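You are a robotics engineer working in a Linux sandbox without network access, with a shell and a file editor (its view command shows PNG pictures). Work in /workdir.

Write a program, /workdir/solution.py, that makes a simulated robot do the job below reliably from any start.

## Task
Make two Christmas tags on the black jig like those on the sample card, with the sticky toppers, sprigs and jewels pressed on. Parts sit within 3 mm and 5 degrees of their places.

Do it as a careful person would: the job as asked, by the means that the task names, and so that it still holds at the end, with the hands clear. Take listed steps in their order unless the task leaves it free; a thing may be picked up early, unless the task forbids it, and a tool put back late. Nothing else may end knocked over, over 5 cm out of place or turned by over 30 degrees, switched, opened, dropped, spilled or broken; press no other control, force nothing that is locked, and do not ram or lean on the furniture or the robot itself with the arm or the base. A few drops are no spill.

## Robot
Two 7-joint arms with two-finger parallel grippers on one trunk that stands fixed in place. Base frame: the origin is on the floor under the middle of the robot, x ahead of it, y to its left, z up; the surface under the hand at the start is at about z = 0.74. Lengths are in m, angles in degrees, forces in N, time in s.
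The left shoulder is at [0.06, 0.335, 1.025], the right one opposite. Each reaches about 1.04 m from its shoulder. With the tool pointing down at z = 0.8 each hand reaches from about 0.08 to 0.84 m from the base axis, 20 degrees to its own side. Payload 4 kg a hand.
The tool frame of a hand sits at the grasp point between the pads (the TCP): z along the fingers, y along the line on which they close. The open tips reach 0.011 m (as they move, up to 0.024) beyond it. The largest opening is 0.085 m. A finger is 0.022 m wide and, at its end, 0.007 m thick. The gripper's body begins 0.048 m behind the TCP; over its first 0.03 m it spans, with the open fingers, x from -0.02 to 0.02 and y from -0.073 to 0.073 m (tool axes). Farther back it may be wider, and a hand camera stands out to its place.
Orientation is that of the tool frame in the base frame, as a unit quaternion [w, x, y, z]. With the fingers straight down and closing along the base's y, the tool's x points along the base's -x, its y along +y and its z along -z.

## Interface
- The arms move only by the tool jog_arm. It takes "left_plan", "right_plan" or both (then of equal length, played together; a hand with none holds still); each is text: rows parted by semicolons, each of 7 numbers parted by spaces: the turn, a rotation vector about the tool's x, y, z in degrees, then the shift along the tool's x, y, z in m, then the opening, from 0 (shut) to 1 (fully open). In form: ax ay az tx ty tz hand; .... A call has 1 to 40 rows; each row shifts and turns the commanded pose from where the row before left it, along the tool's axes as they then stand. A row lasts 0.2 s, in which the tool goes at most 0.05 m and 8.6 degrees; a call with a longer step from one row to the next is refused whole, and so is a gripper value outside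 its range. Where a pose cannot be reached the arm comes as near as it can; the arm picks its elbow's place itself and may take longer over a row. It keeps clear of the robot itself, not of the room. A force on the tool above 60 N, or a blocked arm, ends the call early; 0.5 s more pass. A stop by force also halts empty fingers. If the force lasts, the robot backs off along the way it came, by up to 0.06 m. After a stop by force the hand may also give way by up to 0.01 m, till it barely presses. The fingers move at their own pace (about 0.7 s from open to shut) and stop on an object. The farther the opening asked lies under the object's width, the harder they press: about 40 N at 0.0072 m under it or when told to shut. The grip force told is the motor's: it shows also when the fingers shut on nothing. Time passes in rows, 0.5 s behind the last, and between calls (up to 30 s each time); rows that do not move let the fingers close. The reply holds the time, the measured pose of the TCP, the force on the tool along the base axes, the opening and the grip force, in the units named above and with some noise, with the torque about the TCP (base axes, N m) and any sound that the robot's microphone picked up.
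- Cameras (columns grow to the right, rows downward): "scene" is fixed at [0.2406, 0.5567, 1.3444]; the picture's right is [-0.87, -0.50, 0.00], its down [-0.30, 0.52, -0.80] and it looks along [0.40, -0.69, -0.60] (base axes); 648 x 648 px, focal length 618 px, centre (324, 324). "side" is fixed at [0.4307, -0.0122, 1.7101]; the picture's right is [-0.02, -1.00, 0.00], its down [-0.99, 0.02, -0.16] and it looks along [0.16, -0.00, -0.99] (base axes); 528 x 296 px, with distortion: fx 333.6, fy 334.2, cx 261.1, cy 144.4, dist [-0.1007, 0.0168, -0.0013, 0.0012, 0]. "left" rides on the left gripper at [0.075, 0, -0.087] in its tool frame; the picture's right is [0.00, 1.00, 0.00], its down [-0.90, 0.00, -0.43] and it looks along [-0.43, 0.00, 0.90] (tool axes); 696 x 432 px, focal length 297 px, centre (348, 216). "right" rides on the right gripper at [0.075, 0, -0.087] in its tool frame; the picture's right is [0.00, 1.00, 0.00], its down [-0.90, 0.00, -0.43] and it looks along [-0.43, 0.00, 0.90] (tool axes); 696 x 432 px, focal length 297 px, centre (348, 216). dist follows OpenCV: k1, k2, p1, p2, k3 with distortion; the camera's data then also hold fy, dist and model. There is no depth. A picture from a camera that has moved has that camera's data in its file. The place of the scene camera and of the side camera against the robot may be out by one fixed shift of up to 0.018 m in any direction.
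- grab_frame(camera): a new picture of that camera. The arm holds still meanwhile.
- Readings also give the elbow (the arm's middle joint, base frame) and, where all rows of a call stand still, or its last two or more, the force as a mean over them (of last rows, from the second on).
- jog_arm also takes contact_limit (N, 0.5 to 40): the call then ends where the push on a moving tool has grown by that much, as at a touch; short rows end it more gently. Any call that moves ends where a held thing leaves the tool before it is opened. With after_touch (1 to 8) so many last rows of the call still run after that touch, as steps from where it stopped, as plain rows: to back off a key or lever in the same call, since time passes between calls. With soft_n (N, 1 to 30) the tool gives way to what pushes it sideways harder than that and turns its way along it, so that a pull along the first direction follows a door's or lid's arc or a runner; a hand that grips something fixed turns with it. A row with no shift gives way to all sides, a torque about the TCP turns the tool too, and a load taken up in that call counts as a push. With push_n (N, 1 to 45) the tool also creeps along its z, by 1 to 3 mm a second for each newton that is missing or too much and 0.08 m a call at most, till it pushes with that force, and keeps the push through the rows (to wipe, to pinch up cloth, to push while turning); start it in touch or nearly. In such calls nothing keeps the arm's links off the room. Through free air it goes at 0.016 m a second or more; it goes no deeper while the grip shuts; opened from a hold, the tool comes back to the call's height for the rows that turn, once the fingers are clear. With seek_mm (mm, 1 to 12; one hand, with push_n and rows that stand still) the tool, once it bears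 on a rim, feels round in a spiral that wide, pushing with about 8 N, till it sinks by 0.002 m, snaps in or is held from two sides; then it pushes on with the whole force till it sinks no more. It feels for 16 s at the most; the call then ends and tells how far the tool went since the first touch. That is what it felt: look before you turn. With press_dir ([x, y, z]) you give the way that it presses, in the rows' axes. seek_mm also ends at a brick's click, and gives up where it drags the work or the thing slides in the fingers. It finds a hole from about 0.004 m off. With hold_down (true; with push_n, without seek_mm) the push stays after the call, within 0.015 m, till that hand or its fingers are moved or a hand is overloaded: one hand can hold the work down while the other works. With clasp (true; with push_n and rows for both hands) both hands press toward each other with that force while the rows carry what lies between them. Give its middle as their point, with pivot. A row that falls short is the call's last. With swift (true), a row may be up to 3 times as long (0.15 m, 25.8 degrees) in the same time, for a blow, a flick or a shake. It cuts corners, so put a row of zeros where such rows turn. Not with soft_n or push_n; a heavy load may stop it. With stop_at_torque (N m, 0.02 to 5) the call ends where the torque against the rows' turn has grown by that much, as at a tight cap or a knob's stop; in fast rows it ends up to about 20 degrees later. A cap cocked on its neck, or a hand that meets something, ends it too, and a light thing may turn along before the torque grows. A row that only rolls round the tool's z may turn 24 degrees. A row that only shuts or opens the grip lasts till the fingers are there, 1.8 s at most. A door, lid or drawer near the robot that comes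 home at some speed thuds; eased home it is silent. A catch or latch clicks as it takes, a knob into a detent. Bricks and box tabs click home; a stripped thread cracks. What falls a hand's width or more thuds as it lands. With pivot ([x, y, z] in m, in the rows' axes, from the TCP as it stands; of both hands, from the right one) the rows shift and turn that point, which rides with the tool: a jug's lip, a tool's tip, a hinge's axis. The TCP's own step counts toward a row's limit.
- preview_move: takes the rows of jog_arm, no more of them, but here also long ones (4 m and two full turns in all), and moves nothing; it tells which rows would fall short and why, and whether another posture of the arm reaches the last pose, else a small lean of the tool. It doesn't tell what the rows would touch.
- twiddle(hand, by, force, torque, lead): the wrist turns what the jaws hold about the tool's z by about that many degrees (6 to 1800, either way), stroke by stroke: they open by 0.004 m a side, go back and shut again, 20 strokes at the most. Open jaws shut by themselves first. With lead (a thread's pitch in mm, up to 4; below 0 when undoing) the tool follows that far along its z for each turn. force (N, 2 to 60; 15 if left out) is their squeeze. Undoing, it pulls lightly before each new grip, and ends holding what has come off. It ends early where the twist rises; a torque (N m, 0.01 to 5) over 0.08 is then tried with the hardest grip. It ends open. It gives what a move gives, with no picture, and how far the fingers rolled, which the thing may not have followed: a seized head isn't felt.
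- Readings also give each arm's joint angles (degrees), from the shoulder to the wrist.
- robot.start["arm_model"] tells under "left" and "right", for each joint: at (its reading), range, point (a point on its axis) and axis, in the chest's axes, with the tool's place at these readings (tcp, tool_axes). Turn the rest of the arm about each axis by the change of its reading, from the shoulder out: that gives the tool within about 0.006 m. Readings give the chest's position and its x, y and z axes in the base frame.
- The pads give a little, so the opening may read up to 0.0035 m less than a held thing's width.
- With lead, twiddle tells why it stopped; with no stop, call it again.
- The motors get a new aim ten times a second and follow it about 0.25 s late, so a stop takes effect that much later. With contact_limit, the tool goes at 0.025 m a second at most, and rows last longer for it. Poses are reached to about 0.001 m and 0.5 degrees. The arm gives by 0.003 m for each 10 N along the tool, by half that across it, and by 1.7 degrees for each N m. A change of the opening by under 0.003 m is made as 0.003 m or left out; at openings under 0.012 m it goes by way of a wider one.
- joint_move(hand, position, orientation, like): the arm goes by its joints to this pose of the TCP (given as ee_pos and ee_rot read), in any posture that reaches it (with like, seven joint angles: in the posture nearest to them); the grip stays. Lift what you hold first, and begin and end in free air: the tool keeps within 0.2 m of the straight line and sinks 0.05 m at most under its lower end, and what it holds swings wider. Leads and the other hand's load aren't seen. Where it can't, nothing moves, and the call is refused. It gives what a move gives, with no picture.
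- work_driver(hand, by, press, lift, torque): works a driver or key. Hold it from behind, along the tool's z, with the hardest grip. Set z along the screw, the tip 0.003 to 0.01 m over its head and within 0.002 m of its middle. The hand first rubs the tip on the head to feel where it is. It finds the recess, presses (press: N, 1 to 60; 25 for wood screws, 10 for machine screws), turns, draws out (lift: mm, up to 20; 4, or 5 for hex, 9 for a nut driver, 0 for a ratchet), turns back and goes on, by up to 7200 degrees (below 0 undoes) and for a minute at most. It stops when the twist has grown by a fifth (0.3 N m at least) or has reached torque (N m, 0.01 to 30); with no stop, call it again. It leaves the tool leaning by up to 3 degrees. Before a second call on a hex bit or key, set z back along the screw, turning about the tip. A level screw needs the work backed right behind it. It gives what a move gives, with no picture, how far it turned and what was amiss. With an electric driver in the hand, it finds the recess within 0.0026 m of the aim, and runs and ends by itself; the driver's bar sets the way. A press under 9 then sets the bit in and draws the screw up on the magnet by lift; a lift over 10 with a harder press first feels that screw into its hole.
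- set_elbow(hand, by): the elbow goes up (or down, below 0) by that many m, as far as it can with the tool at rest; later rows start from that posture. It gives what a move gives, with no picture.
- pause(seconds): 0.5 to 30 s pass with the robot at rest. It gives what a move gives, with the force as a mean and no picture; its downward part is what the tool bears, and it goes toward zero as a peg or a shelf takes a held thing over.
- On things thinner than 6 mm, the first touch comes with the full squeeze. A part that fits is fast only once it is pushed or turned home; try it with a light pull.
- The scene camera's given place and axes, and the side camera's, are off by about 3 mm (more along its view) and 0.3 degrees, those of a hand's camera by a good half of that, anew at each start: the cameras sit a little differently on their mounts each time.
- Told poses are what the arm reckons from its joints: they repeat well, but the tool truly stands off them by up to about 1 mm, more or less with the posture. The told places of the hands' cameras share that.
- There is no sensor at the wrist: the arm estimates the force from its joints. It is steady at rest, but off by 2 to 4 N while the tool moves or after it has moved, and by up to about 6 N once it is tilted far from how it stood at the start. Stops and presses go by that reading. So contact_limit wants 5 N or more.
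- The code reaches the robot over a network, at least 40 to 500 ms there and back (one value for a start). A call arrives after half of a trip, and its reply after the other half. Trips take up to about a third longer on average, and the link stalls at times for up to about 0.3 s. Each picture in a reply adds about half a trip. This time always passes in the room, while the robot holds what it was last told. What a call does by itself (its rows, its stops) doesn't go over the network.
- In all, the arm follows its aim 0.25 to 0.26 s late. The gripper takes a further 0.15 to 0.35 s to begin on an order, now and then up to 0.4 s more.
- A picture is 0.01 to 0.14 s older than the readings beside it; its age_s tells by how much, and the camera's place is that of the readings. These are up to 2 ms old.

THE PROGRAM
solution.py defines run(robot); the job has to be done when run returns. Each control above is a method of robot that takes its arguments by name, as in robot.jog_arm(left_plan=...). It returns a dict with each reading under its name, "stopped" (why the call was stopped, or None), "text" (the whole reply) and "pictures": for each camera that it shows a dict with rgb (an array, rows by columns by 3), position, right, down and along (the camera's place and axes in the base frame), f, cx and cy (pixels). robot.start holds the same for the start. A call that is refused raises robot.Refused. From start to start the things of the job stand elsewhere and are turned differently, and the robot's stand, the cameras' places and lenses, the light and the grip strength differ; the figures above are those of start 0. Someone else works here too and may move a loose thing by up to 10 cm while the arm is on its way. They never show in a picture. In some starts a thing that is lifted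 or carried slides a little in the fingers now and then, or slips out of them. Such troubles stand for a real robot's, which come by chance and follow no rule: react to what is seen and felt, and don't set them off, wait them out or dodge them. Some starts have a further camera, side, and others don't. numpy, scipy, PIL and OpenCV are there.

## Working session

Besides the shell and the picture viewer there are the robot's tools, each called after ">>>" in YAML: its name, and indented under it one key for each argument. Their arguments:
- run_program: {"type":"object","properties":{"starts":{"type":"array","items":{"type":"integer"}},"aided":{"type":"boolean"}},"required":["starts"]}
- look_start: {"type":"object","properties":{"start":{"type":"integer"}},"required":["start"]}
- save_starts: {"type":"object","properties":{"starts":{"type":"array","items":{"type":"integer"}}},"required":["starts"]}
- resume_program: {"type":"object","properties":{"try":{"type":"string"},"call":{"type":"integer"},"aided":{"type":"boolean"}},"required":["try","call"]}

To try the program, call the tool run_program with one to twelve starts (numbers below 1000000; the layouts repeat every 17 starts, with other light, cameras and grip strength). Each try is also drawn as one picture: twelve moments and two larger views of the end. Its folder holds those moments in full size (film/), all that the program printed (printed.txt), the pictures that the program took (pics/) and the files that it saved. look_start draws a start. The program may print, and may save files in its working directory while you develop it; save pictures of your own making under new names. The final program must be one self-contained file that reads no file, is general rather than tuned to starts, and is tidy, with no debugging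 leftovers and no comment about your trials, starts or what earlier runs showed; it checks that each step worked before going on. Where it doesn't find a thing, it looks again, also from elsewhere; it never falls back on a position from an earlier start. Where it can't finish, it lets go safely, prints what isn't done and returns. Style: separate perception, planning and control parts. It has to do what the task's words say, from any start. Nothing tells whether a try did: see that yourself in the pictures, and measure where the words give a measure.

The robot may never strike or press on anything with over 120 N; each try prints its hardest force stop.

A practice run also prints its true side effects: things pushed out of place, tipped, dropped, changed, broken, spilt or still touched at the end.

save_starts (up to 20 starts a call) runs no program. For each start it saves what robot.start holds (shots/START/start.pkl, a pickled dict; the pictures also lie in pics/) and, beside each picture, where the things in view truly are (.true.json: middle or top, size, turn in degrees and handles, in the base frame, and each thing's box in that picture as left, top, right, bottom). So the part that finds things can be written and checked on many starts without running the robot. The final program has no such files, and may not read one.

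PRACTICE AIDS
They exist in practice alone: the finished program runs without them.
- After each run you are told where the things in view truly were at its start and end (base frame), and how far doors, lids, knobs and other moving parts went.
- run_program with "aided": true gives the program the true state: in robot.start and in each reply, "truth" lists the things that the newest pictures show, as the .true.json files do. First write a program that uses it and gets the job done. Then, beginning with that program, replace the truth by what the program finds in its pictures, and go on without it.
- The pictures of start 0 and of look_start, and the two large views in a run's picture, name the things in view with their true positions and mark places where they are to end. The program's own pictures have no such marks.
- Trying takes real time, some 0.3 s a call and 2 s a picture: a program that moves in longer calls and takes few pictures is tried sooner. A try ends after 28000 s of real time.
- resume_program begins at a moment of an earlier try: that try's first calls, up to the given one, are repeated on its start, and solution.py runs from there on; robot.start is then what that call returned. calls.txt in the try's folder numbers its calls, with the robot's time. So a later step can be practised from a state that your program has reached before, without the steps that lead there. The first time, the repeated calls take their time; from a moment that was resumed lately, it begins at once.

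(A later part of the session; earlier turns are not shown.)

```bash
cd /workdir && cat src/a_head.py src/b_perception.py
```

```text
"""Make two Christmas tags on the jig, like those on the sample card.

The hand cameras find the jig, the sample and the loose parts by matching drawings of them.
The places of the trimmings are read off the sample. The tags go on the jig's pins, then the
sprigs, toppers and jewels are set on them and pressed down, as the leaflet shows.

A pose of a flat thing is [x, y, z of its underside, yaw in radians] in the base frame; that of
a fallen one goes on with its tilts about y and x.
A thing's own x runs toward the tag's hole. Drawings are in mm, all else is in m.
"""
import itertools
from contextlib import suppress
from dataclasses import dataclass

import cv2
import numpy as np
from scipy import ndimage
from scipy.interpolate import CubicSpline
from scipy.spatial import cKDTree
from scipy.spatial.transform import Rotation

MM = 0.001
UP = np.array([0.0, 0.0, 1.0])

# The arms and grippers.
SHOULDER = np.array([0.06, 0.335, 1.025])
WRIST_TO_TCP = 0.3095
WRIST_REACH = 0.721
ELBOW_OUT = [-45, 28, -62, 98, 25, 75, 125]
SQUEEZE = 4.5 * MM
MAX_OPENING = 85 * MM
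FINGER_HALF_WIDTH = 11 * MM
FINGER_THICKNESS = 7.5 * MM
FINGER_TAPER = 0.4  # by how much a finger thickens on its way up from the tip

# Each hand's heights are shifted so that the table lies at TABLE. The others count from there.
TABLE = 0.74
CARD_TOP = 2 * MM
PLATE_TOP = 8.2 * MM
BOARD_TOP = 14 * MM
PAD_TOP = 16 * MM
PEDESTAL_TOP = 22 * MM

# The jig: two pads, each with a pin for the tag's hole and two guide pins (x, y, radius).
PAD_OFFSET = 43 * MM
PIN_TOP = 22 * MM
PAD_PINS = MM * np.array([(45, 0, 2.3), (-47, 32.2, 2.5), (-47, -32.2, 2.5)])

PLACE_TOLERANCE = 3 * MM
TURN_TOLERANCE = np.radians(5)


class Trouble(Exception):
    """A step did not work."""


# --------------------------------------------------------------------------------------
# Geometry
# --------------------------------------------------------------------------------------

def wrap(angle):
    return (angle + np.pi) % (2 * np.pi) - np.pi


def turn(yaw):
    cos, sin = np.cos(yaw), np.sin(yaw)
    return np.array([[cos, -sin, 0], [sin, cos, 0], [0, 0, 1]])


def compose(frame, local):
    """The pose that lies at local within frame."""
    return np.r_[frame[:3] + turn(frame[3]) @ np.asarray(local[:3], float), wrap(frame[3] + local[3])]


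def relative(frame, pose):
    """Where pose lies within frame."""
    return np.r_[turn(-frame[3]) @ (pose[:3] - frame[:3]), wrap(pose[3] - frame[3])]


def inverse(pose):
    return relative(pose, np.zeros(4))


def spread(poses, points):
    """Points (n, 3) of a thing, for each of k poses of it, in the base frame: (k, n, 3)."""
    poses = np.atleast_2d(poses)
    angles = np.pad(poses[:, 3:], ((0, 0), (0, 6 - poses.shape[1])))
    return poses[:, None, :3] + points @ Rotation.from_euler("zyx", angles).inv().as_matrix()


def is_level(pose):
    return np.linalg.norm(pose[4:]) < np.radians(5)


def apart(first, second):
    """Horizontal distance between two poses or points."""
    return float(np.hypot(first[0] - second[0], first[1] - second[1]))


def misfit(error):
    """The size of a pose error as a share of what the task allows."""
    return max(np.hypot(error[0], error[1]) / PLACE_TOLERANCE, abs(error[3]) / TURN_TOLERANCE)


def tip_reach(opening):
    """How far the fingertips stand out beyond the TCP."""
    return MM * np.interp(opening / MM, [0, 12, 22, 35, 50, 58, 70, 85],
                          [24.0, 24.2, 23.9, 23.2, 21.0, 19.4, 16.3, 10.7])


def tip_drop(opening, pitch):
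    """How far the fingertips' lowest corner lies under the TCP."""
    return tip_reach(opening) * np.cos(pitch) + FINGER_HALF_WIDTH * abs(np.sin(pitch))


# --------------------------------------------------------------------------------------
# Perception: pictures
# --------------------------------------------------------------------------------------

class View:
    """A picture from a hand camera that can be read at points in space."""

    def __init__(self, picture, tool, opening, mount_error, gains):
        """tool is the TCP's place and axes, mount_error the camera's offset from its told place
        in tool axes, and gains undo its colour cast."""
        self.tool = tool
        self.axes = np.array([picture["right"], picture["down"], picture["along"]], float)
        self.told_origin = np.array(picture["position"], float)
        self.mount_error = mount_error
        self.focal = picture["f"]
        self.centre = np.array([picture["cx"], picture["cy"]]) - 0.5
        rgb = cv2.GaussianBlur((picture["rgb"] * gains).astype(np.float32), (0, 0), 0.6)
        self.image = np.dstack([rgb, self._past_the_gripper(rgb.shape[:2], opening)])

    @property
    def origin(self):
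        return self.told_origin + self.tool[1] @ self.mount_error

    def _pixels(self, points):
        local = (points - self.origin) @ self.axes.T
        return local[..., :2] / np.maximum(local[..., 2:], 1e-3) * self.focal + self.centre

    def _past_the_gripper(self, shape, opening):
        """1 where the picture shows the room, 0 where it shows the gripper."""
        gap, tip = opening / 2 - 0.5 * MM, tip_reach(opening)
        blocks = [((-0.02, 0.02), (-0.04, 0.04), (-0.07, -0.055))]
        for side in (-1, 1):
            blocks += [((-0.0115, 0.0115), (side * gap, side * (gap + 0.009)), (tip - 0.04, tip)),
                       ((-0.009, 0.009), (side * gap, side * (gap + 0.015)), (tip - 0.04, tip - 0.006)),
                       ((-0.015, 0.016), (side * (gap + 0.001), side * (gap + 0.018)), (-0.06, tip - 0.036)),
                       ((-0.02, 0.021), (side * (gap + 0.002), side * (gap + 0.036)), (-0.06, tip - 0.049))]
        mask = np.ones(shape, np.float32)
        for block in blocks:
            corners = np.array(list(itertools.product(*block))) @ self.tool[1].T + self.tool[0]
            cv2.fillConvexPoly(mask, cv2.convexHull(self._pixels(corners).round().astype(np.int32)), 0)
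        return mask

    def read(self, points):
        """Colours at an array of points (rows, columns, 3), and which of them are in sight."""
        pixels = self._pixels(points).astype(np.float32)
        values = cv2.remap(self.image, pixels[..., 0], pixels[..., 1], cv2.INTER_LINEAR)
        return values[..., :3], values[..., 3] > 0.99

    def from_above(self, middle, radius, z, step):
        """The level z round middle as a map: its points, colours and which are in sight."""
        ticks = np.arange(-radius, radius, step)
        x, y = np.meshgrid(middle[0] + ticks, middle[1] + ticks, indexing="ij")
        points = np.dstack([x, y, np.full_like(x, z)])
        return (points, *self.read(points))


def chroma(rgb):
    """Colour without brightness."""
    return (rgb + 4) / (rgb + 4).sum(axis=-1, keepdims=True)


def contrast(first, second):
    """How much two colours differ: 0 for not at all, toward 1 for a strong edge."""
    step = np.linalg.norm(first - second, axis=-1) / ((first + second).mean(axis=-1) / 2 + 40)
    return step / (step + 0.25)


def colour_contrast(first, second):
    """Like contrast, but a change of hue counts for much more than one of brightness."""
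    hue = np.linalg.norm(chroma(first) - chroma(second), axis=-1) / 0.04
    brightness = np.log((first.sum(axis=-1) + 30) / (second.sum(axis=-1) + 30)) / 0.35
    step = np.hypot(hue, brightness)
    return step / (step + 1.5)


def weighted_mean(values, weights):
    return (values * weights).sum(axis=1) / np.maximum(weights.sum(axis=1), 1e-6)


class Drawing:
    """A small top view of a thing, in mm about its middle."""
    STEP = 0.125

    def __init__(self, half_size):
        self.half = int(half_size / self.STEP)
        self.rgb = np.zeros((2 * self.half + 1, 2 * self.half + 1, 3), np.uint8)

    @property
    def mask(self):
        return self.rgb.any(axis=2)

    def colours(self, points):
        columns, rows = self._cells(points).T
        return self.rgb[rows, columns].astype(float)

    def _cells(self, points):
        return (np.array(points, float)[:, ::-1] / self.STEP + self.half).round().astype(np.int32)

    def polygon(self, colour, corners):
        cv2.fillPoly(self.rgb, [self._cells(corners)], colour)

    def box(self, colour, x, y, half_x, half_y):
        self.polygon(colour, [(x + a * half_x, y + b * half_y) for a, b in ((1, 1), (1, -1), (-1, -1), (-1, 1))])

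    def stroke(self, colour, width, points):
        """A smooth line through points; a single point gives a dot."""
        points = np.array(points, float)
        if len(points) > 2:
            along = np.r_[0, np.cumsum(np.linalg.norm(np.diff(points, axis=0), axis=1) ** 0.5)]
            points = CubicSpline(along, points, bc_type="natural")(np.linspace(0, along[-1], 200))
        cells = self._cells(np.vstack([points, points[-1:]]))
        cv2.polylines(self.rgb, [cells], False, colour, int(width / self.STEP))

    def backing(self, colour, border, rounding=2.0):
        """Lay a sheet under what is drawn, cut out with this border."""
        grown = ndimage.distance_transform_edt(~self.mask) * self.STEP < border + rounding
        sheet = ndimage.distance_transform_edt(ndimage.binary_fill_holes(grown)) * self.STEP > rounding
        self.rgb[sheet & ~self.mask] = colour

    def outline(self):
        """Points along the outer edge, in m."""
        contours, _ = cv2.findContours(self.mask.astype(np.uint8), cv2.RETR_EXTERNAL, cv2.CHAIN_APPROX_NONE)
        return (max(contours, key=len)[::4, 0, ::-1] - self.half) * self.STEP * MM

    def render(self, step, yaw=0.0):
        """Colours and mask on a grid of this step (m), for the thing turned by yaw."""
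        shrink = self.STEP * MM / step
        size = 2 * int(self.half * shrink / 2) * 2 + 1
        layers = np.dstack([self.rgb, self.mask]).astype(np.float32)
        layers = cv2.resize(layers, (2 * size, 2 * size), interpolation=cv2.INTER_AREA)
        scale = shrink * len(self.rgb) / (2 * size)
        matrix = cv2.getRotationMatrix2D((size - 0.5, size - 0.5), np.degrees(yaw), scale)
        matrix[:, 2] += (size - 1) / 2 - (size - 0.5)
        layers = cv2.warpAffine(layers, matrix, (size, size))
        return layers[..., :3] / np.maximum(layers[..., 3:], 1e-3), layers[..., 3] > 0.8
```

```bash
cd /workdir && sed -n 1,340p src/c_models.py
```

```text
# --------------------------------------------------------------------------------------
# Perception: how things look, and where they lie
# --------------------------------------------------------------------------------------

# Qualities of a match from which on it is trusted, or worth a closer look.
SURE, LIKELY = 0.55, 0.38
TILTS = np.radians([(0, 0), (0, 18), (0, -18), (18, 0), (-18, 0)])  # from which a fallen thing is fitted
PAPER_WHITE = (200, 198, 188)


class Shape:
    """A flat thing. Subclasses say how well poses of it fit a picture."""
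    symmetry = 1
    map_step = 0.7 * MM
    height_doubt = 2.5 * MM  # of a pose from close views

    def __init__(self, name, drawing, height):
        self.name, self.drawing, self.height = name, drawing, height
        self.in_hand = self  # how it looks between the fingers
        self.back = None     # how it looks face down, turned over about its y
        self.outline = drawing.outline()
        self.radius = np.linalg.norm(self.outline, axis=1).max()
        self.is_large = self.radius > 40 * MM  # enough for its size in a picture to tell its height
        inside = (np.argwhere(drawing.mask[::16, ::16]) * 16 - drawing.half) * drawing.STEP * MM
        self.foot = np.pad(np.vstack([self.outline, inside]), ((0, 0), (0, 1)))
        self.relief = self.foot + height * UP

    def spans(self, pose, points, margin=0.0):
        """Whether any of points lies over the rectangle round the thing at pose."""
        local = (points[..., :3] - pose[:3]) @ turn(pose[3])
        return np.all(np.abs(local[..., :2]) < self.outline.max(axis=0) + margin, axis=-1).any()

    def score(self, view, poses, blur):
        """For each pose a measure to maximise; blur (m) widens its peak."""
        raise NotImplementedError

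    def quality(self, view, pose):
        """From 0 to 1: how surely the thing is seen at this pose."""
        raise NotImplementedError

    def shows_this_side(self, views, pose):
        """Whether close views bear out this side of a thing whose two sides are alike from afar."""
        return True

    def features(self, rgb):
        return rgb

    def template(self, yaw):
        return self.drawing.render(self.map_step, yaw)

    def likeness(self, rgb, seen, yaws):
        """For each cell of a map, how like the thing it looks, and at which yaw."""
        image = self.features(rgb).astype(np.float32)
        image[~seen] = image[seen].mean(axis=0)
        maps = []
        for yaw in yaws:
            colours, mask = self.template(yaw)
            padded = cv2.copyMakeBorder(image, *[len(mask) // 2] * 4, cv2.BORDER_REPLICATE)
            match = cv2.matchTemplate(padded, self.features(colours).astype(np.float32),
                                      cv2.TM_CCOEFF_NORMED, mask=mask.astype(np.uint8))
            maps.append(np.where(np.abs(match) <= 1, match, 0))
        return np.max(maps, axis=0), np.asarray(yaws)[np.argmax(maps, axis=0)]


class Printed(Shape):
    """A thing known by the picture on its face."""

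    def __init__(self, name, drawing, height, face):
        super().__init__(name, drawing, height)
        step = np.sqrt(drawing.mask.sum() / 1400) * drawing.STEP * MM
        colours, mask = drawing.render(step)
        cells = np.argwhere(mask) - len(mask) // 2
        self.points = np.c_[cells * step, np.full(len(cells), face)]
        self.colours = colours[mask]
        self.back = Blank(name, drawing.mask[::-1], height)

    def score(self, view, poses, blur=0):
        rgb, seen = view.read(spread(poses, self.points))
        weights = seen[..., None].astype(np.float32)
        found, wanted = ((c - weighted_mean(c, weights)[:, None]) * weights for c in (rgb, self.colours[None]))
        norm = np.sqrt((found ** 2).sum(axis=(1, 2)) * (wanted ** 2).sum(axis=(1, 2)))
        return (found * wanted).sum(axis=(1, 2)) / (norm + 1) * np.minimum(seen.mean(axis=1) / 0.45, 1)

    def quality(self, view, pose):
        rgb, seen = view.read(spread(pose, self.points))
        if not seen.any():
            return 0.0
        off_colour = np.linalg.norm(chroma(rgb[seen].mean(axis=0)) - chroma(self.colours[seen[0]].mean(axis=0)))
        return float(self.score(view, pose)[0] - 6 * max(off_colour - 0.08, 0))


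class Edged(Shape):
    """A thing known by its edges: rows of x, y, z, the outward normal's x and y, and the
    depth of a wall under the edge that looks like the top."""
    least_seen = 0.3

    def __init__(self, name, drawing, height, edges):
        super().__init__(name, drawing, height)
        self.edges = edges
        self.normals = np.pad(edges[:, 3:5], ((0, 0), (0, 1)))

    def edge(self, inner, outer):
        return contrast(inner, outer)

    def _strength(self, view, poses, width, shift=0.0):
        """Contrast across each edge, moved outward by shift, and whether it is in sight."""
        points = spread(poses, self.edges[:, :3])
        normals = spread(poses, self.edges[:, :3] + self.normals) - points
        faces_camera = ((view.origin - points) * normals).sum(axis=-1) > 0
        points[..., 2] -= faces_camera * self.edges[:, 5]
        return self._across(view, points + shift * normals, width * normals)

    def _across(self, view, points, steps):
        inner, inner_seen = view.read(points - steps)
        outer, outer_seen = view.read(points + steps)
        return self.edge(inner, outer), inner_seen & outer_seen

    def score(self, view, poses, blur):
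        width = max(blur, np.linalg.norm(view.origin - np.atleast_2d(poses)[0, :3]) / view.focal)
        strength, seen = self._strength(view, poses, width)
        return weighted_mean(strength, seen) * np.minimum(seen.mean(axis=1) / self.least_seen, 1)

    def quality(self, view, pose):
        """The share of the edges that are stronger than what lies just beside them."""
        width = 1.2 * np.linalg.norm(view.origin - pose[:3]) / view.focal
        strength, seen = self._strength(view, pose, width)
        beside = np.maximum(*(self._strength(view, pose, width, side * 3 * width)[0] for side in (-1, 1)))
        sharp = (strength > beside) & (strength > 0.2)
        return float(weighted_mean(sharp, seen)[0] * min(seen.mean() / self.least_seen, 1))


class Cutout(Edged):
    """A thing known by how its outline stands out from the ground."""

    def template(self, yaw):
        """The thing within a neutral border."""
        colours, mask = super().template(yaw)
        colours[~mask] = 100
        return colours, ndimage.binary_dilation(mask, iterations=4)


class Tinted(Cutout):
    """A thing known by its outline and by the hues just inside that."""
    map_step = 1.5 * MM

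    def features(self, rgb):
        return chroma(rgb)

    def edge(self, inner, outer):
        return colour_contrast(inner, outer)

    def quality(self, view, pose):
        border = self.edges[:, :3] - 3.5 * MM * self.normals
        rgb, seen = view.read(spread(pose, border))
        alike = np.linalg.norm(chroma(rgb) - chroma(self.drawing.colours(border[:, :2] / MM)), axis=-1) < 0.17
        return super().quality(view, pose) * np.interp(weighted_mean(alike, seen)[0], [0.6, 0.85], [0, 1])


class Blank(Cutout):
    """The plain white back of a topper or sprig."""
    map_step = 1 * MM

    def __init__(self, name, mask, height):
        drawing = Drawing(len(mask) // 2 * Drawing.STEP)
        drawing.rgb[mask] = PAPER_WHITE
        super().__init__(name, drawing, height, outline_edges(drawing.outline()[::3], height))
        cells = np.argwhere(ndimage.binary_erosion(mask, iterations=12)[::12, ::12]) * 12 - drawing.half
        self.face = np.c_[cells * drawing.STEP * MM, np.full(len(cells), height)]

    def features(self, rgb):
        return rgb.min(axis=-1, keepdims=True)

    def edge(self, inner, outer):
        return contrast(inner, outer) * (inner.min(axis=-1) > outer.min(axis=-1))

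    def quality(self, view, pose):
        rgb, seen = view.read(spread(pose, self.face))
        white = np.median(rgb.mean(axis=-1)) * chroma(np.array(PAPER_WHITE, float)) * 3
        return (super().quality(view, pose) * weighted_mean(colour_contrast(rgb, white) < 0.35, seen)[0]) ** 3


class Jewel(Edged):
    """A round faceted stone, known by its colour and by the rim of its crown."""
    symmetry = 10
    least_seen = 0.45
    map_step = 0.6 * MM
    height_doubt = 6.5 * MM
    RADIUS, WALL, HEIGHT = 6.0 * MM, 3.3 * MM, 6.5 * MM
    profile = np.array([(RADIUS, 0), (RADIUS, WALL), (4.6 * MM, 5.3 * MM), (2.85 * MM, HEIGHT)])
    facet_damping = 0.5

    def __init__(self, name, colour, colour_range):
        drawing = Drawing(8)
        drawing.stroke(colour, 2 * self.RADIUS / MM, [(0, 0)])
        super().__init__(name, drawing, self.HEIGHT, circle_edges((0, 0), self.RADIUS, self.WALL, 64))
        self.tint, self.colour_range = chroma(np.array(colour, float)), colour_range
        self.foot = np.zeros((1, 3))
        self.crown = np.vstack([circle_edges((0, 0), r * MM, 5 * MM, 8 * r)[:, :3] for r in (1, 2, 3, 4)])

    def _off_colour(self, rgb):
        return np.linalg.norm(chroma(rgb) - self.tint, axis=-1)

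    def _has_colour(self, rgb):
        """From 0 to 1."""
        return 1 / (1 + (self._off_colour(rgb) / self.colour_range) ** 4)

    def _colour_share(self, view, pose):
        rgb, seen = view.read(spread(pose, self.crown))
        return weighted_mean(self._has_colour(rgb), seen)[0]

    def _rim(self, view, poses):
        """Points along the outline that the stone has from this camera."""
        places = np.atleast_2d(poses)[:, None, :3]
        ray = places[0, 0] - view.origin
        spans = self.profile[:, 0] - np.outer(self.normals @ ray / ray[2], self.profile[:, 1])
        radius, z = self.profile[np.argmax(spans, axis=1)].T
        return places + radius[:, None] * self.normals + z[:, None] * UP

    def edge(self, inner, outer):
        """Facets differ in brightness alone, so edges within the stone's colour count for little."""
        within = self.facet_damping * self._has_colour(outer)
        return colour_contrast(inner, outer) * self._has_colour(inner) * (1 - within)

    def _strength(self, view, poses, width, shift=0.0):
        return self._across(view, self._rim(view, poses) + shift * self.normals, width * self.normals)

    def likeness(self, rgb, seen, yaws):
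        """How well the stone's colour fills a disc, and how it stands out on its weaker sides."""
        def shifted(offset):
            return cv2.warpAffine(rgb, np.c_[np.eye(2), -offset[::-1] / self.map_step], seen.shape[::-1])

        ring = np.sort([self.edge(shifted(normal * (self.RADIUS - 2.4 * MM)), shifted(normal * (self.RADIUS + 2.4 * MM)))
                        for normal in self.edges[::4, 3:5]], axis=0)
        disc = self.drawing.render(self.map_step)[1].astype(np.float32)
        coloured = cv2.filter2D(self._has_colour(rgb) * seen, -1, disc / disc.sum())
        return 4 * ring[:10].mean(axis=0) * np.minimum(coloured / 0.6, 1), np.full(seen.shape, yaws[len(yaws) // 2])

    def _beside_rim(self, view, pose, *shifts):
        """Colours at these distances (mm) outside the rim, and which directions are in sight."""
        rgb, seen = view.read(self._rim(view, pose) + MM * np.array(shifts)[:, None, None] * self.normals)
        return rgb[:, None], seen[:2].all(axis=0)[None]

    def quality(self, view, pose):
        """High where it has the stone's colour, and that colour ends all round."""
        (inner, outer), seen = self._beside_rim(view, pose, -2, 2.2)
        ends = weighted_mean(self._off_colour(outer) > self._off_colour(inner) + 0.04, seen)[0]
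        runs_on = weighted_mean(self._has_colour(outer) > 0.5, seen)[0]
        return float((ends * min(seen.mean() / self.least_seen, 1)) ** 2 * np.interp(runs_on, [0.2, 0.45], [1, 0])
                     * min(self._colour_share(view, pose) / 0.45, 1))

    def facets(self, view, pose):
        """From 0 to 1: whether the brightness varies every way. On a flat mirror it does so across one edge at most."""
        points, rgb, _ = view.from_above(pose, self.RADIUS, pose[2] + 6 * MM, 0.5 * MM)
        slopes = np.dstack(np.gradient(ndimage.gaussian_filter(np.log(rgb.sum(axis=-1) + 30), 0.7)))
        slopes = slopes[np.linalg.norm(points[..., :2] - pose[:2], axis=-1) < 4 * MM]
        variation = np.linalg.eigvalsh(slopes.T @ slopes / len(slopes))[0]
        return variation / (variation + 0.018 ** 2)

    def shows_this_side(self, views, pose):
        return min(self.facets(view, pose) for view in views) > 0.5


class HeldJewel(Jewel):
    """A coloured stone between the fingers, where only a sharp rim tells its place."""

    def quality(self, view, pose):
        return Edged.quality(self, view, pose) * min(self._colour_share(view, pose) / 0.5, 1)


class JewelBack(Jewel):
    """The flat, shiny back of a stone."""
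    profile = np.array([(Jewel.RADIUS, Jewel.HEIGHT)])
    facet_damping = 0.0

    def shows_this_side(self, views, pose):
        return not super().shows_this_side(views, pose)


class Mirror(Jewel):
    """A colourless stone. Its wall looks like the ground, and glare on its top can outshine its rim."""
    profile = Jewel.profile[1:]
    facet_damping = 0.7

    def quality(self, view, pose):
        """High where it is no darker than the ground and stands out all round: by having
        no colour, or by more than the ground varies."""
        (inner, outer, beyond), seen = self._beside_rim(view, pose, -2.5, 1, 3)
        step = colour_contrast(inner, outer) * self._has_colour(inner)
        stands_out = (step > np.maximum(colour_contrast(outer, beyond), 0.3)) & seen
        brightness = min(inner.mean() / (0.9 * outer.mean() + 1), 1)
        on_grey = (stands_out.mean() * brightness * min(self._colour_share(view, pose) / 0.85, 1)) ** 2
        return max(float(on_grey), super().quality(view, pose) * brightness ** 2)


class MirrorBack(JewelBack, Mirror):
    """The back of a colourless stone."""


class HeldMirror(Mirror):
    """A colourless stone between the black fingers: it is dark but for its flat top."""
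    least_seen = 0.8

    def edge(self, inner, outer):
        return contrast(inner, outer) * (outer.sum(axis=-1) > inner.sum(axis=-1))

    def _strength(self, view, poses, width, shift=0.0):
        """Contrast across the far side of its outline and the near side of its top."""
        places, normals = np.atleast_2d(poses)[:, None, :3], self.normals
        ray = places[0, 0] - view.origin
        far = normals @ ray / np.hypot(ray[0], ray[1]) > 0.6
        rim, rim_seen = super()._strength(view, poses, width, shift)
        top_edge = places + (self.profile[-1, 0] + shift) * normals + self.HEIGHT * UP
        top, top_seen = self._across(view, top_edge, -width * normals)
        return np.where(far, rim, top), np.where(far, rim_seen, top_seen)

    def quality(self, view, pose):
        return Edged.quality(self, view, pose)


def circle_edges(middle, radius, z, count):
    angles = np.arange(count) * 2 * np.pi / count
    normals = np.c_[np.cos(angles), np.sin(angles)]
    return np.c_[middle + radius * normals, np.full(count, z), normals, np.zeros(count)]


def polygon_edges(corners, z, wall):
    """Edge samples along a polygon (mm, anticlockwise), leaving out its rounded corners."""
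    corners, rows = np.array(corners, float) * MM, []
    for start, end in zip(corners, np.roll(corners, -1, axis=0)):
        length = np.linalg.norm(end - start)
        along = (end - start) / length
        rows += [[*(start + s * along), z, along[1], -along[0], wall]
                 for s in np.linspace(2.5 * MM, length - 2.5 * MM, int(length / MM))]
    return np.array(rows)


def outline_edges(outline, z):
    """Edge samples at the points of an outline."""
    along = np.roll(outline, -1, axis=0) - np.roll(outline, 1, axis=0)
    normals = along[:, ::-1] * [1, -1] / np.linalg.norm(along, axis=1, keepdims=True)
```

```bash
cd /workdir && sed -n 341,660p src/c_models.py
```

```text
    normals *= np.sign((normals * outline).sum())
    return np.c_[outline, np.full(len(outline), z), normals, np.zeros(len(outline))]


def rectangle(y, half_x, half_y):
    return [(half_x, y - half_y), (half_x, y + half_y), (-half_x, y + half_y), (-half_x, y - half_y)]


def block(x, y, half_x, half_y, top):
    """Points that cover the top (m) of a block whose place and size are in mm."""
    ticks = [MM * np.linspace(middle - half, middle + half, half + 1) for middle, half in ((x, half_x), (y, half_y))]
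    return np.array(list(itertools.product(*ticks, [top])))


TAG_CORNERS = [(53, -14), (53, 14), (37.5, 29), (-53, 29), (-53, -29), (37.5, -29)]
PAD_COLOUR = (122, 126, 128)
BURGUNDY = [(110, 28, 42)]
RAINBOW = [(175, 115, 162), (152, 110, 147), (122, 102, 127), (104, 117, 126), (105, 139, 129), (122, 153, 109),
           (163, 163, 95), (179, 146, 92), (182, 133, 107), (180, 117, 119), (195, 125, 134)]
JOY_SCRIPT = [
    [(13.9, 12.6), (4.1, 12.1), (-10.0, 11.1), (-19.8, 13.6), (-23.0, 18.6), (-19.5, 21.6), (-13.6, 18.4),
     (-8.9, 12.6), (-1.6, 4.4)],
    [(-2.1, 3.7), (-1.4, 5.0), (13.5, 6.0), (14.8, 2.1), (6.7, 0.0), (-0.1, 0.5), (-2.3, 2.5)],
    [(1.6, -1.3), (4.9, -4.8)],
    [(19.6, -3.8), (16.2, -4.5), (7.7, -4.4), (4.4, -8.0), (7.8, -11.3)],
    [(23.2, -9.8), (17.2, -9.9), (3.4, -11.7), (-9.5, -9.7), (-12.8, -4.6), (-8.5, -1.9), (-1.4, -7.4),
     (1.3, -10.9), (13.2, -20.8), (20.4, -20.3), (22.2, -17.7)]]


def draw_tag(drawing, bands, x=0, y=0):
    """A tag whose colour runs through the bands from its foot to its hole."""
    blank = Drawing(drawing.half * drawing.STEP)
    blank.polygon((1, 1, 1), np.add(TAG_CORNERS, (x, y)))
    rows, columns = np.nonzero(blank.mask)
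    along = (rows - drawing.half) * drawing.STEP - x
    for channel, values in enumerate(np.transpose(bands)):
        drawing.rgb[rows, columns, channel] = np.interp(along, np.linspace(-50, 50, len(bands)), values)


def make_tag(name, bands):
    drawing = Drawing(70)
    draw_tag(drawing, bands)
    hole = circle_edges((PAD_PINS[0, 0], 0), 2.85 * MM, 2 * MM, 16)
    return Tinted(name, drawing, 2 * MM, np.vstack([polygon_edges(TAG_CORNERS, 2 * MM, 2 * MM), hole]))


def make_topper(name, script, sheet, scale):
    drawing = Drawing(36)
    drawing.stroke(script, 3.4 * scale, [(17.7 * scale, 12.8 * scale)])
    for line in JOY_SCRIPT:
        drawing.stroke(script, 2.3 * scale, np.multiply(line, scale))
    drawing.backing(sheet, 1.6)
    return Printed(name, drawing, 5.4 * MM, 5.4 * MM)


def make_berry_sprig():
    drawing, green, red = Drawing(22), (40, 100, 60), (170, 25, 32)
    drawing.stroke(green, 1.2, [(0, 15.6), (0, -11.5)])
    for side in (-1, 1):
        drawing.stroke(green, 4.0, [(1.4 * side, 8.7), (4.2 * side, 4.6)])
        drawing.stroke(green, 3.9, [(1.3 * side, 1.6), (3.9 * side, -2.7)])
        drawing.stroke(red, 4.9, [(3.2 * side, -8.9)])
    drawing.stroke(red, 4.9, [(0, -13.9)])
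    drawing.backing(PAPER_WHITE, 1.5)
    return Printed("berry sprig", drawing, 5.0 * MM, 4.6 * MM)


def make_fir_sprig():
    drawing = Drawing(22)
    drawing.stroke(PAPER_WHITE, 1.25, [(0, 14.8), (0, -14.2)])
    for k, side in itertools.product(range(8), (-1, 1)):
        drawing.stroke(PAPER_WHITE, 1.25, [(0, 11.5 - 3.49 * k), ((6.2 - 0.6 * k) * side, 6.9 - 3.1 * k)])
    drawing.backing((25, 68, 40), 1.1)
    return Printed("fir sprig", drawing, 5.0 * MM, 5.0 * MM)


def make_jig():
    drawing, plate, pads = Drawing(125), rectangle(0, 66, 89), [rectangle(y, 50, 25) for y in (-43, 43)]
    drawing.polygon((110, 120, 122), rectangle(0, 74, 97))
    drawing.polygon((48, 50, 54), plate)
    for pad in pads:
        drawing.polygon(PAD_COLOUR, pad)
    edges = [polygon_edges(plate, PLATE_TOP, PLATE_TOP)[::2]] + [polygon_edges(pad, PAD_TOP, 0) for pad in pads]
    jig = Edged("jig", drawing, PAD_TOP, np.vstack(edges))
    jig.map_step = 2 * MM
    pins = [circle_edges((x, y + side * PAD_OFFSET), radius, PIN_TOP, 12)[:, :3]
            for x, y, radius in PAD_PINS for side in (-1, 1)]
    jig.relief = np.vstack([block(0, 0, 66, 89, PLATE_TOP), *(block(0, y, 50, 25, PAD_TOP) for y in (-43, 43)), *pins])
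    return jig


def make_sample_card():
    drawing, card = Drawing(115), rectangle(0, 62, 80)
    drawing.polygon((110, 120, 122), rectangle(0, 70, 88))
    drawing.polygon((200, 198, 186), card)
    draw_tag(drawing, RAINBOW, 6, 43)
    draw_tag(drawing, BURGUNDY, 6, -43)
    shape = Edged("sample card", drawing, CARD_TOP, polygon_edges(card, CARD_TOP, 0))
    shape.map_step = 2 * MM
    shape.relief = block(0, 0, 62, 80, CARD_TOP)
    return shape


def make_board(pedestals):
    """A wooden board with pedestals, each as its middle and half sizes."""
    drawing, corners = Drawing(155), rectangle(0, 130, 65)
    drawing.polygon((170, 135, 90), corners)
    board = Tinted("board", drawing, BOARD_TOP, polygon_edges(corners, BOARD_TOP, BOARD_TOP)[::2])
    board.map_step = 3 * MM
    board.relief = np.vstack([block(0, 0, 130, 65, BOARD_TOP), *(block(*row, PEDESTAL_TOP) for row in pedestals)])
    return board


JIG = make_jig()
SAMPLE_CARD = make_sample_card()
TAG_BLOCKS = {1: (65, 33), -1: (65, -33)}
BOARDS = {1: make_board([(*TAG_BLOCKS[1], 40, 16), (-85, 0, 12, 12), (-10, -40, 4, 4), (45, -40, 4, 11), (100, -40, 4, 11)]),
          -1: make_board([(*TAG_BLOCKS[-1], 40, 16), (-85, 0, 12, 12), (-10, 40, 4, 4), (45, 40, 4, 4), (100, 40, 4, 4)])}
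RAINBOW_TAG = make_tag("rainbow tag", RAINBOW)
BURGUNDY_TAG = make_tag("burgundy tag", BURGUNDY)
WHITE_TOPPER = make_topper("white topper", (220, 216, 205), (148, 142, 154), 1.0)
GOLD_TOPPER = make_topper("gold topper", (185, 155, 90), (110, 62, 72), 0.985)
BERRY_SPRIG = make_berry_sprig()
FIR_SPRIG = make_fir_sprig()
SILVER_JEWEL = Mirror("silver jewel", (150, 150, 150), 0.04)
SILVER_JEWEL.in_hand = HeldMirror("silver jewel", (150, 150, 150), 0.04)
SILVER_JEWEL.back = MirrorBack("silver jewel", (150, 150, 150), 0.04)
GOLD_JEWEL = Jewel("gold jewel", (180, 130, 24), 0.11)
GOLD_JEWEL.in_hand = HeldJewel("gold jewel", (180, 130, 24), 0.11)
GOLD_JEWEL.back = JewelBack("gold jewel", (190, 147, 42), 0.1)


def refine(shape, views, pose, start=0.8 * MM, free_height=False):
    """Climb from pose to the best fit of the shape in all the views."""
    ray = pose[:3] - np.mean([view.origin for view in views], axis=0)
    axes = np.eye(len(pose))
    moves = [axes[0], axes[1]]
    if shape.symmetry == 1:
        moves += [axes[3] / shape.radius, *(2 * axes[4:] / shape.radius)]
    if free_height:
        moves.append(2 * ray / ray[2] @ axes[:3])
    mixes = [mix for mix in itertools.product((0, -1, 1), repeat=len(moves)) if np.count_nonzero(mix) <= 3]
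    moves = np.array(mixes) @ np.array(moves)
    step = start
    while step > 0.04 * MM:
        for _ in range(8):
            poses = pose + step * moves
            best = np.argmax(sum(shape.score(view, poses, step) for view in views))
            pose = poses[best]
            if best == 0:
                break
        step /= 2
    return pose


def scores(shape, view, poses, blur):
    return np.concatenate([shape.score(view, poses[i:i + 200], blur) for i in range(0, len(poses), 200)])


def turns(shape, swing, step):
    """Yaws within swing either way that move the shape's edge by about step."""
    count = int(swing * shape.radius / step) if shape.symmetry == 1 else 0
    return swing * np.arange(-count, count + 1) / max(count, 1)


def track(shape, view, guess, reach=6 * MM, swing=np.radians(12)):
    """The best pose of the shape near a guess, and its quality."""
    step = 1.5 * MM if shape.is_large else 1 * MM
    shifts = step * np.arange(-int(reach / step), int(reach / step) + 1)
    poses = guess + np.array(list(itertools.product(shifts, shifts, [0], turns(shape, swing, 1.5 * step))))
    pose = refine(shape, [view], poses[np.argmax(scores(shape, view, poses, step))], step / 2)
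    return pose, shape.quality(view, pose)


def track_held(shape, view, gripped, hand_yaw, floor):
    """The pose of a held shape that was gripped at a pose, and its quality. It lies midway
    between the pads, but may have turned or slid along them, or down as far as floor."""
    drops = [0, 2, 4, 6] if shape.is_large else [0]
    slides = np.array(list(itertools.product(range(-6, 7), (-0.8, 0, 0.8), drops, turns(shape, np.radians(12), 1.5 * MM))))
    poses = gripped + np.c_[slides[:, :3] * [MM, MM, -MM] @ turn(hand_yaw).T, slides[:, 3]]
    best = np.argmax(scores(shape, view, poses, 1 * MM) * (1 - 0.025 * np.abs(slides[:, 0])))
    pose = refine(shape, [view], poses[best], 0.5 * MM, free_height=shape.is_large)
    quality, drop = shape.quality(view, pose), gripped[2] - pose[2]
    if not shape.is_large:
        across = turn(hand_yaw)[:, 1]
        off_middle = (pose - gripped)[:3] @ across
        pose[:3] -= across * (off_middle - np.clip(off_middle, -0.5 * MM, 0.5 * MM))
        # A small thing that slid down looks as if it had come toward the camera.
        drift = (along_sight(view, shape, pose, pose[2] - 1 * MM) - pose)[:2]
        drop = (gripped - pose)[:2] @ drift / (drift @ drift) * MM
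    z = gripped[2] if abs(drop) < 1.5 * MM or (drop < 0 and not shape.is_large) else max(gripped[2] - drop, floor)
    return along_sight(view, shape, pose, z), quality


def search(shape, view, middle, radius, yaw_range=np.radians(24), count=3):
    """Poses of the shape at the height of middle and within radius of it, with their
    qualities, best first."""
    points, rgb, seen = view.from_above(middle, radius + shape.radius, middle[2] + 0.7 * shape.height, shape.map_step)
    if seen.mean() < 0.01:
        return []
    steps = int(np.ceil(yaw_range / np.radians(8)))
    likeness, yaws = shape.likeness(rgb, seen, middle[3] + yaw_range * np.arange(-steps, steps + 1) / max(steps, 1))
    likeness[~seen | (np.linalg.norm(points[..., :2] - middle[:2], axis=-1) > radius)] = 0
    peaks = np.argwhere((likeness == ndimage.maximum_filter(likeness, int(1.5 * shape.radius / shape.map_step)))
                        & (likeness > 0.25))
    found = []
    for cell in sorted(map(tuple, peaks), key=lambda cell: -likeness[cell])[:count]:
        pose = refine(shape, [view], np.r_[points[cell][:2], middle[2], yaws[cell]], 2 * shape.map_step)
        found.append((pose, shape.quality(view, pose)))
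    return sorted(found, key=lambda item: -item[1])


def along_sight(view, shape, pose, z):
    """The pose at height z in which the shape would be seen where it is seen at pose."""
    ray = pose[:3] + 0.7 * shape.height * UP - view.origin
    return pose + np.r_[ray * (z - pose[2]) / ray[2], 0]


def triangulate(shape, sightings):
    """The pose, height included, of a shape seen as (view, pose) from two or more places."""
    lift = 0.7 * shape.height * UP
    rays = [pose[:3] + lift - view.origin for view, pose in sightings]
    flatten = [np.eye(3) - np.outer(ray, ray) / (ray @ ray) for ray in rays]
    meeting = np.linalg.solve(sum(flatten), sum(m @ view.origin for m, (view, _) in zip(flatten, sightings)))
    start = np.r_[meeting - lift, sightings[-1][1][3]]
    return refine(shape, [view for view, _ in sightings], start, 0.4 * MM, free_height=True)


def locate(shape, views, middle, allowed):
    """The allowed pose near middle, at any height and tilt, that the views bear out best; or None."""
    def fit(poses):
        return sum(scores(shape, view, np.array(poses), 1 * MM) for view in views)

    starts = [along_sight(view, shape, pose, z) for view in views
              for pose, _ in search(shape, view, middle, 0.025, np.pi) if allowed(pose)
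              for z in TABLE + MM * np.arange(0, 30, 2)]
    found = []
    for tilt in TILTS[:len(TILTS) if shape.symmetry == 1 else 1] if starts else []:
        poses = [np.r_[pose, tilt] for pose in starts]
        found.append(refine(shape, views, poses[np.argmax(fit(poses))], 0.03 * shape.radius + 0.8 * MM, free_height=True))
    found = [pose for pose in found if allowed(pose)]
    return found[np.argmax(fit(found))] if found else None


def agreed_poses(shape, views, middle, radius, count, allowed=lambda pose: True):
    """The count allowed poses near middle that the views bear out best, or none."""
    poses = []
    for view in views:
        for pose, _ in search(shape, view, middle, radius, count=count + shape.symmetry):
            if allowed(pose) and all(apart(pose, other) > shape.radius / 2 for other in poses):
                poses.append(refine(shape, views, pose))
    ratings = [sorted(shape.quality(view, pose) for view in views)[-2] for pose in poses]
    best = [poses[k] for k in np.argsort(ratings)[::-1][:count] if ratings[k] > LIKELY]
    return best if len(best) == count else []


def share_followed(shape, pose, before, after):
    """How much of the hand's shift between two views a thing at pose has gone along with: 0 to 1."""
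    step, shares = 0.5 * MM, np.linspace(-0.25, 1.25, 13)
    mask = ndimage.binary_dilation(np.pad(shape.drawing.render(step)[1], 4), iterations=4)
    cells = np.argwhere(mask) - len(mask) // 2
    points = spread(pose, np.c_[cells * step, np.full(len(cells), 0.7 * shape.height)])
    old, old_seen = before.read(points)
    new, new_seen = after.read(points + shares[:, None, None] * (after.origin - before.origin))
    seen = old_seen & new_seen.all(axis=0)
    return shares[np.argmin(weighted_mean(colour_contrast(old, new), seen))]


def terrain(things):
    """Points (n, 3) that cover the tops of things given as (shape, pose)."""
    return np.vstack([np.empty((0, 3))] + [spread(pose, shape.relief)[0] for shape, pose in things])


def footprints(things, over=TABLE):
    """Points (n, 2) that cover what of things stands higher than over."""
    points = terrain(things)
    return points[points[:, 2] > over, :2]


def grounded(shape, pose, ground):
    """The pose at the height at which ground (n, 3), or else the table, bears a shape that is seen at pose."""
    foot = spread(pose, shape.foot)[0]
    distances, nearest = cKDTree(foot[:, :2]).query(ground[:, :2])
    gaps = np.r_[(foot[nearest, 2] - ground[:, 2])[distances < 1.5 * MM], foot[:, 2] - TABLE]
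    return pose - np.eye(len(pose))[2] * min(gaps[np.abs(gaps) < shape.height_doubt], default=0)


def read_trimmings(tag, shapes, views, guess):
    """The pose of a finished tag and the poses of its trimmings, in the order of shapes; or None."""
    poses = agreed_poses(tag, views, guess, 0.02, 1)
    if not poses:
        return None
    base, found = poses[0], []

    def is_bare(pose):
        return (np.all(np.abs(relative(base, pose)[:2]) < tag.outline.max(axis=0) - 4 * MM)
                and np.all(np.linalg.norm(footprints(found) - pose[:2], axis=1) > 4 * MM))

    for shape in dict.fromkeys(shapes):
        poses = agreed_poses(shape, views, base + [0, 0, tag.height, 0], 0.05, shapes.count(shape), is_bare)
        if not poses:
            return None
        found += [(shape, pose) for pose in poses]
    return base, [pose for _, pose in found]


def colour_gains(view, jig):
    """Gains that give the jig's pads their own colour in this camera."""
    spots = MM * np.array(list(itertools.product(range(-35, 36, 5), (-55, -43, -31, 31, 43, 55), [PAD_TOP / MM])))
    rgb, seen = view.read(spread(jig, spots))
    return chroma(np.array(PAD_COLOUR, float)) / chroma(np.median(rgb[seen], axis=0))
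```

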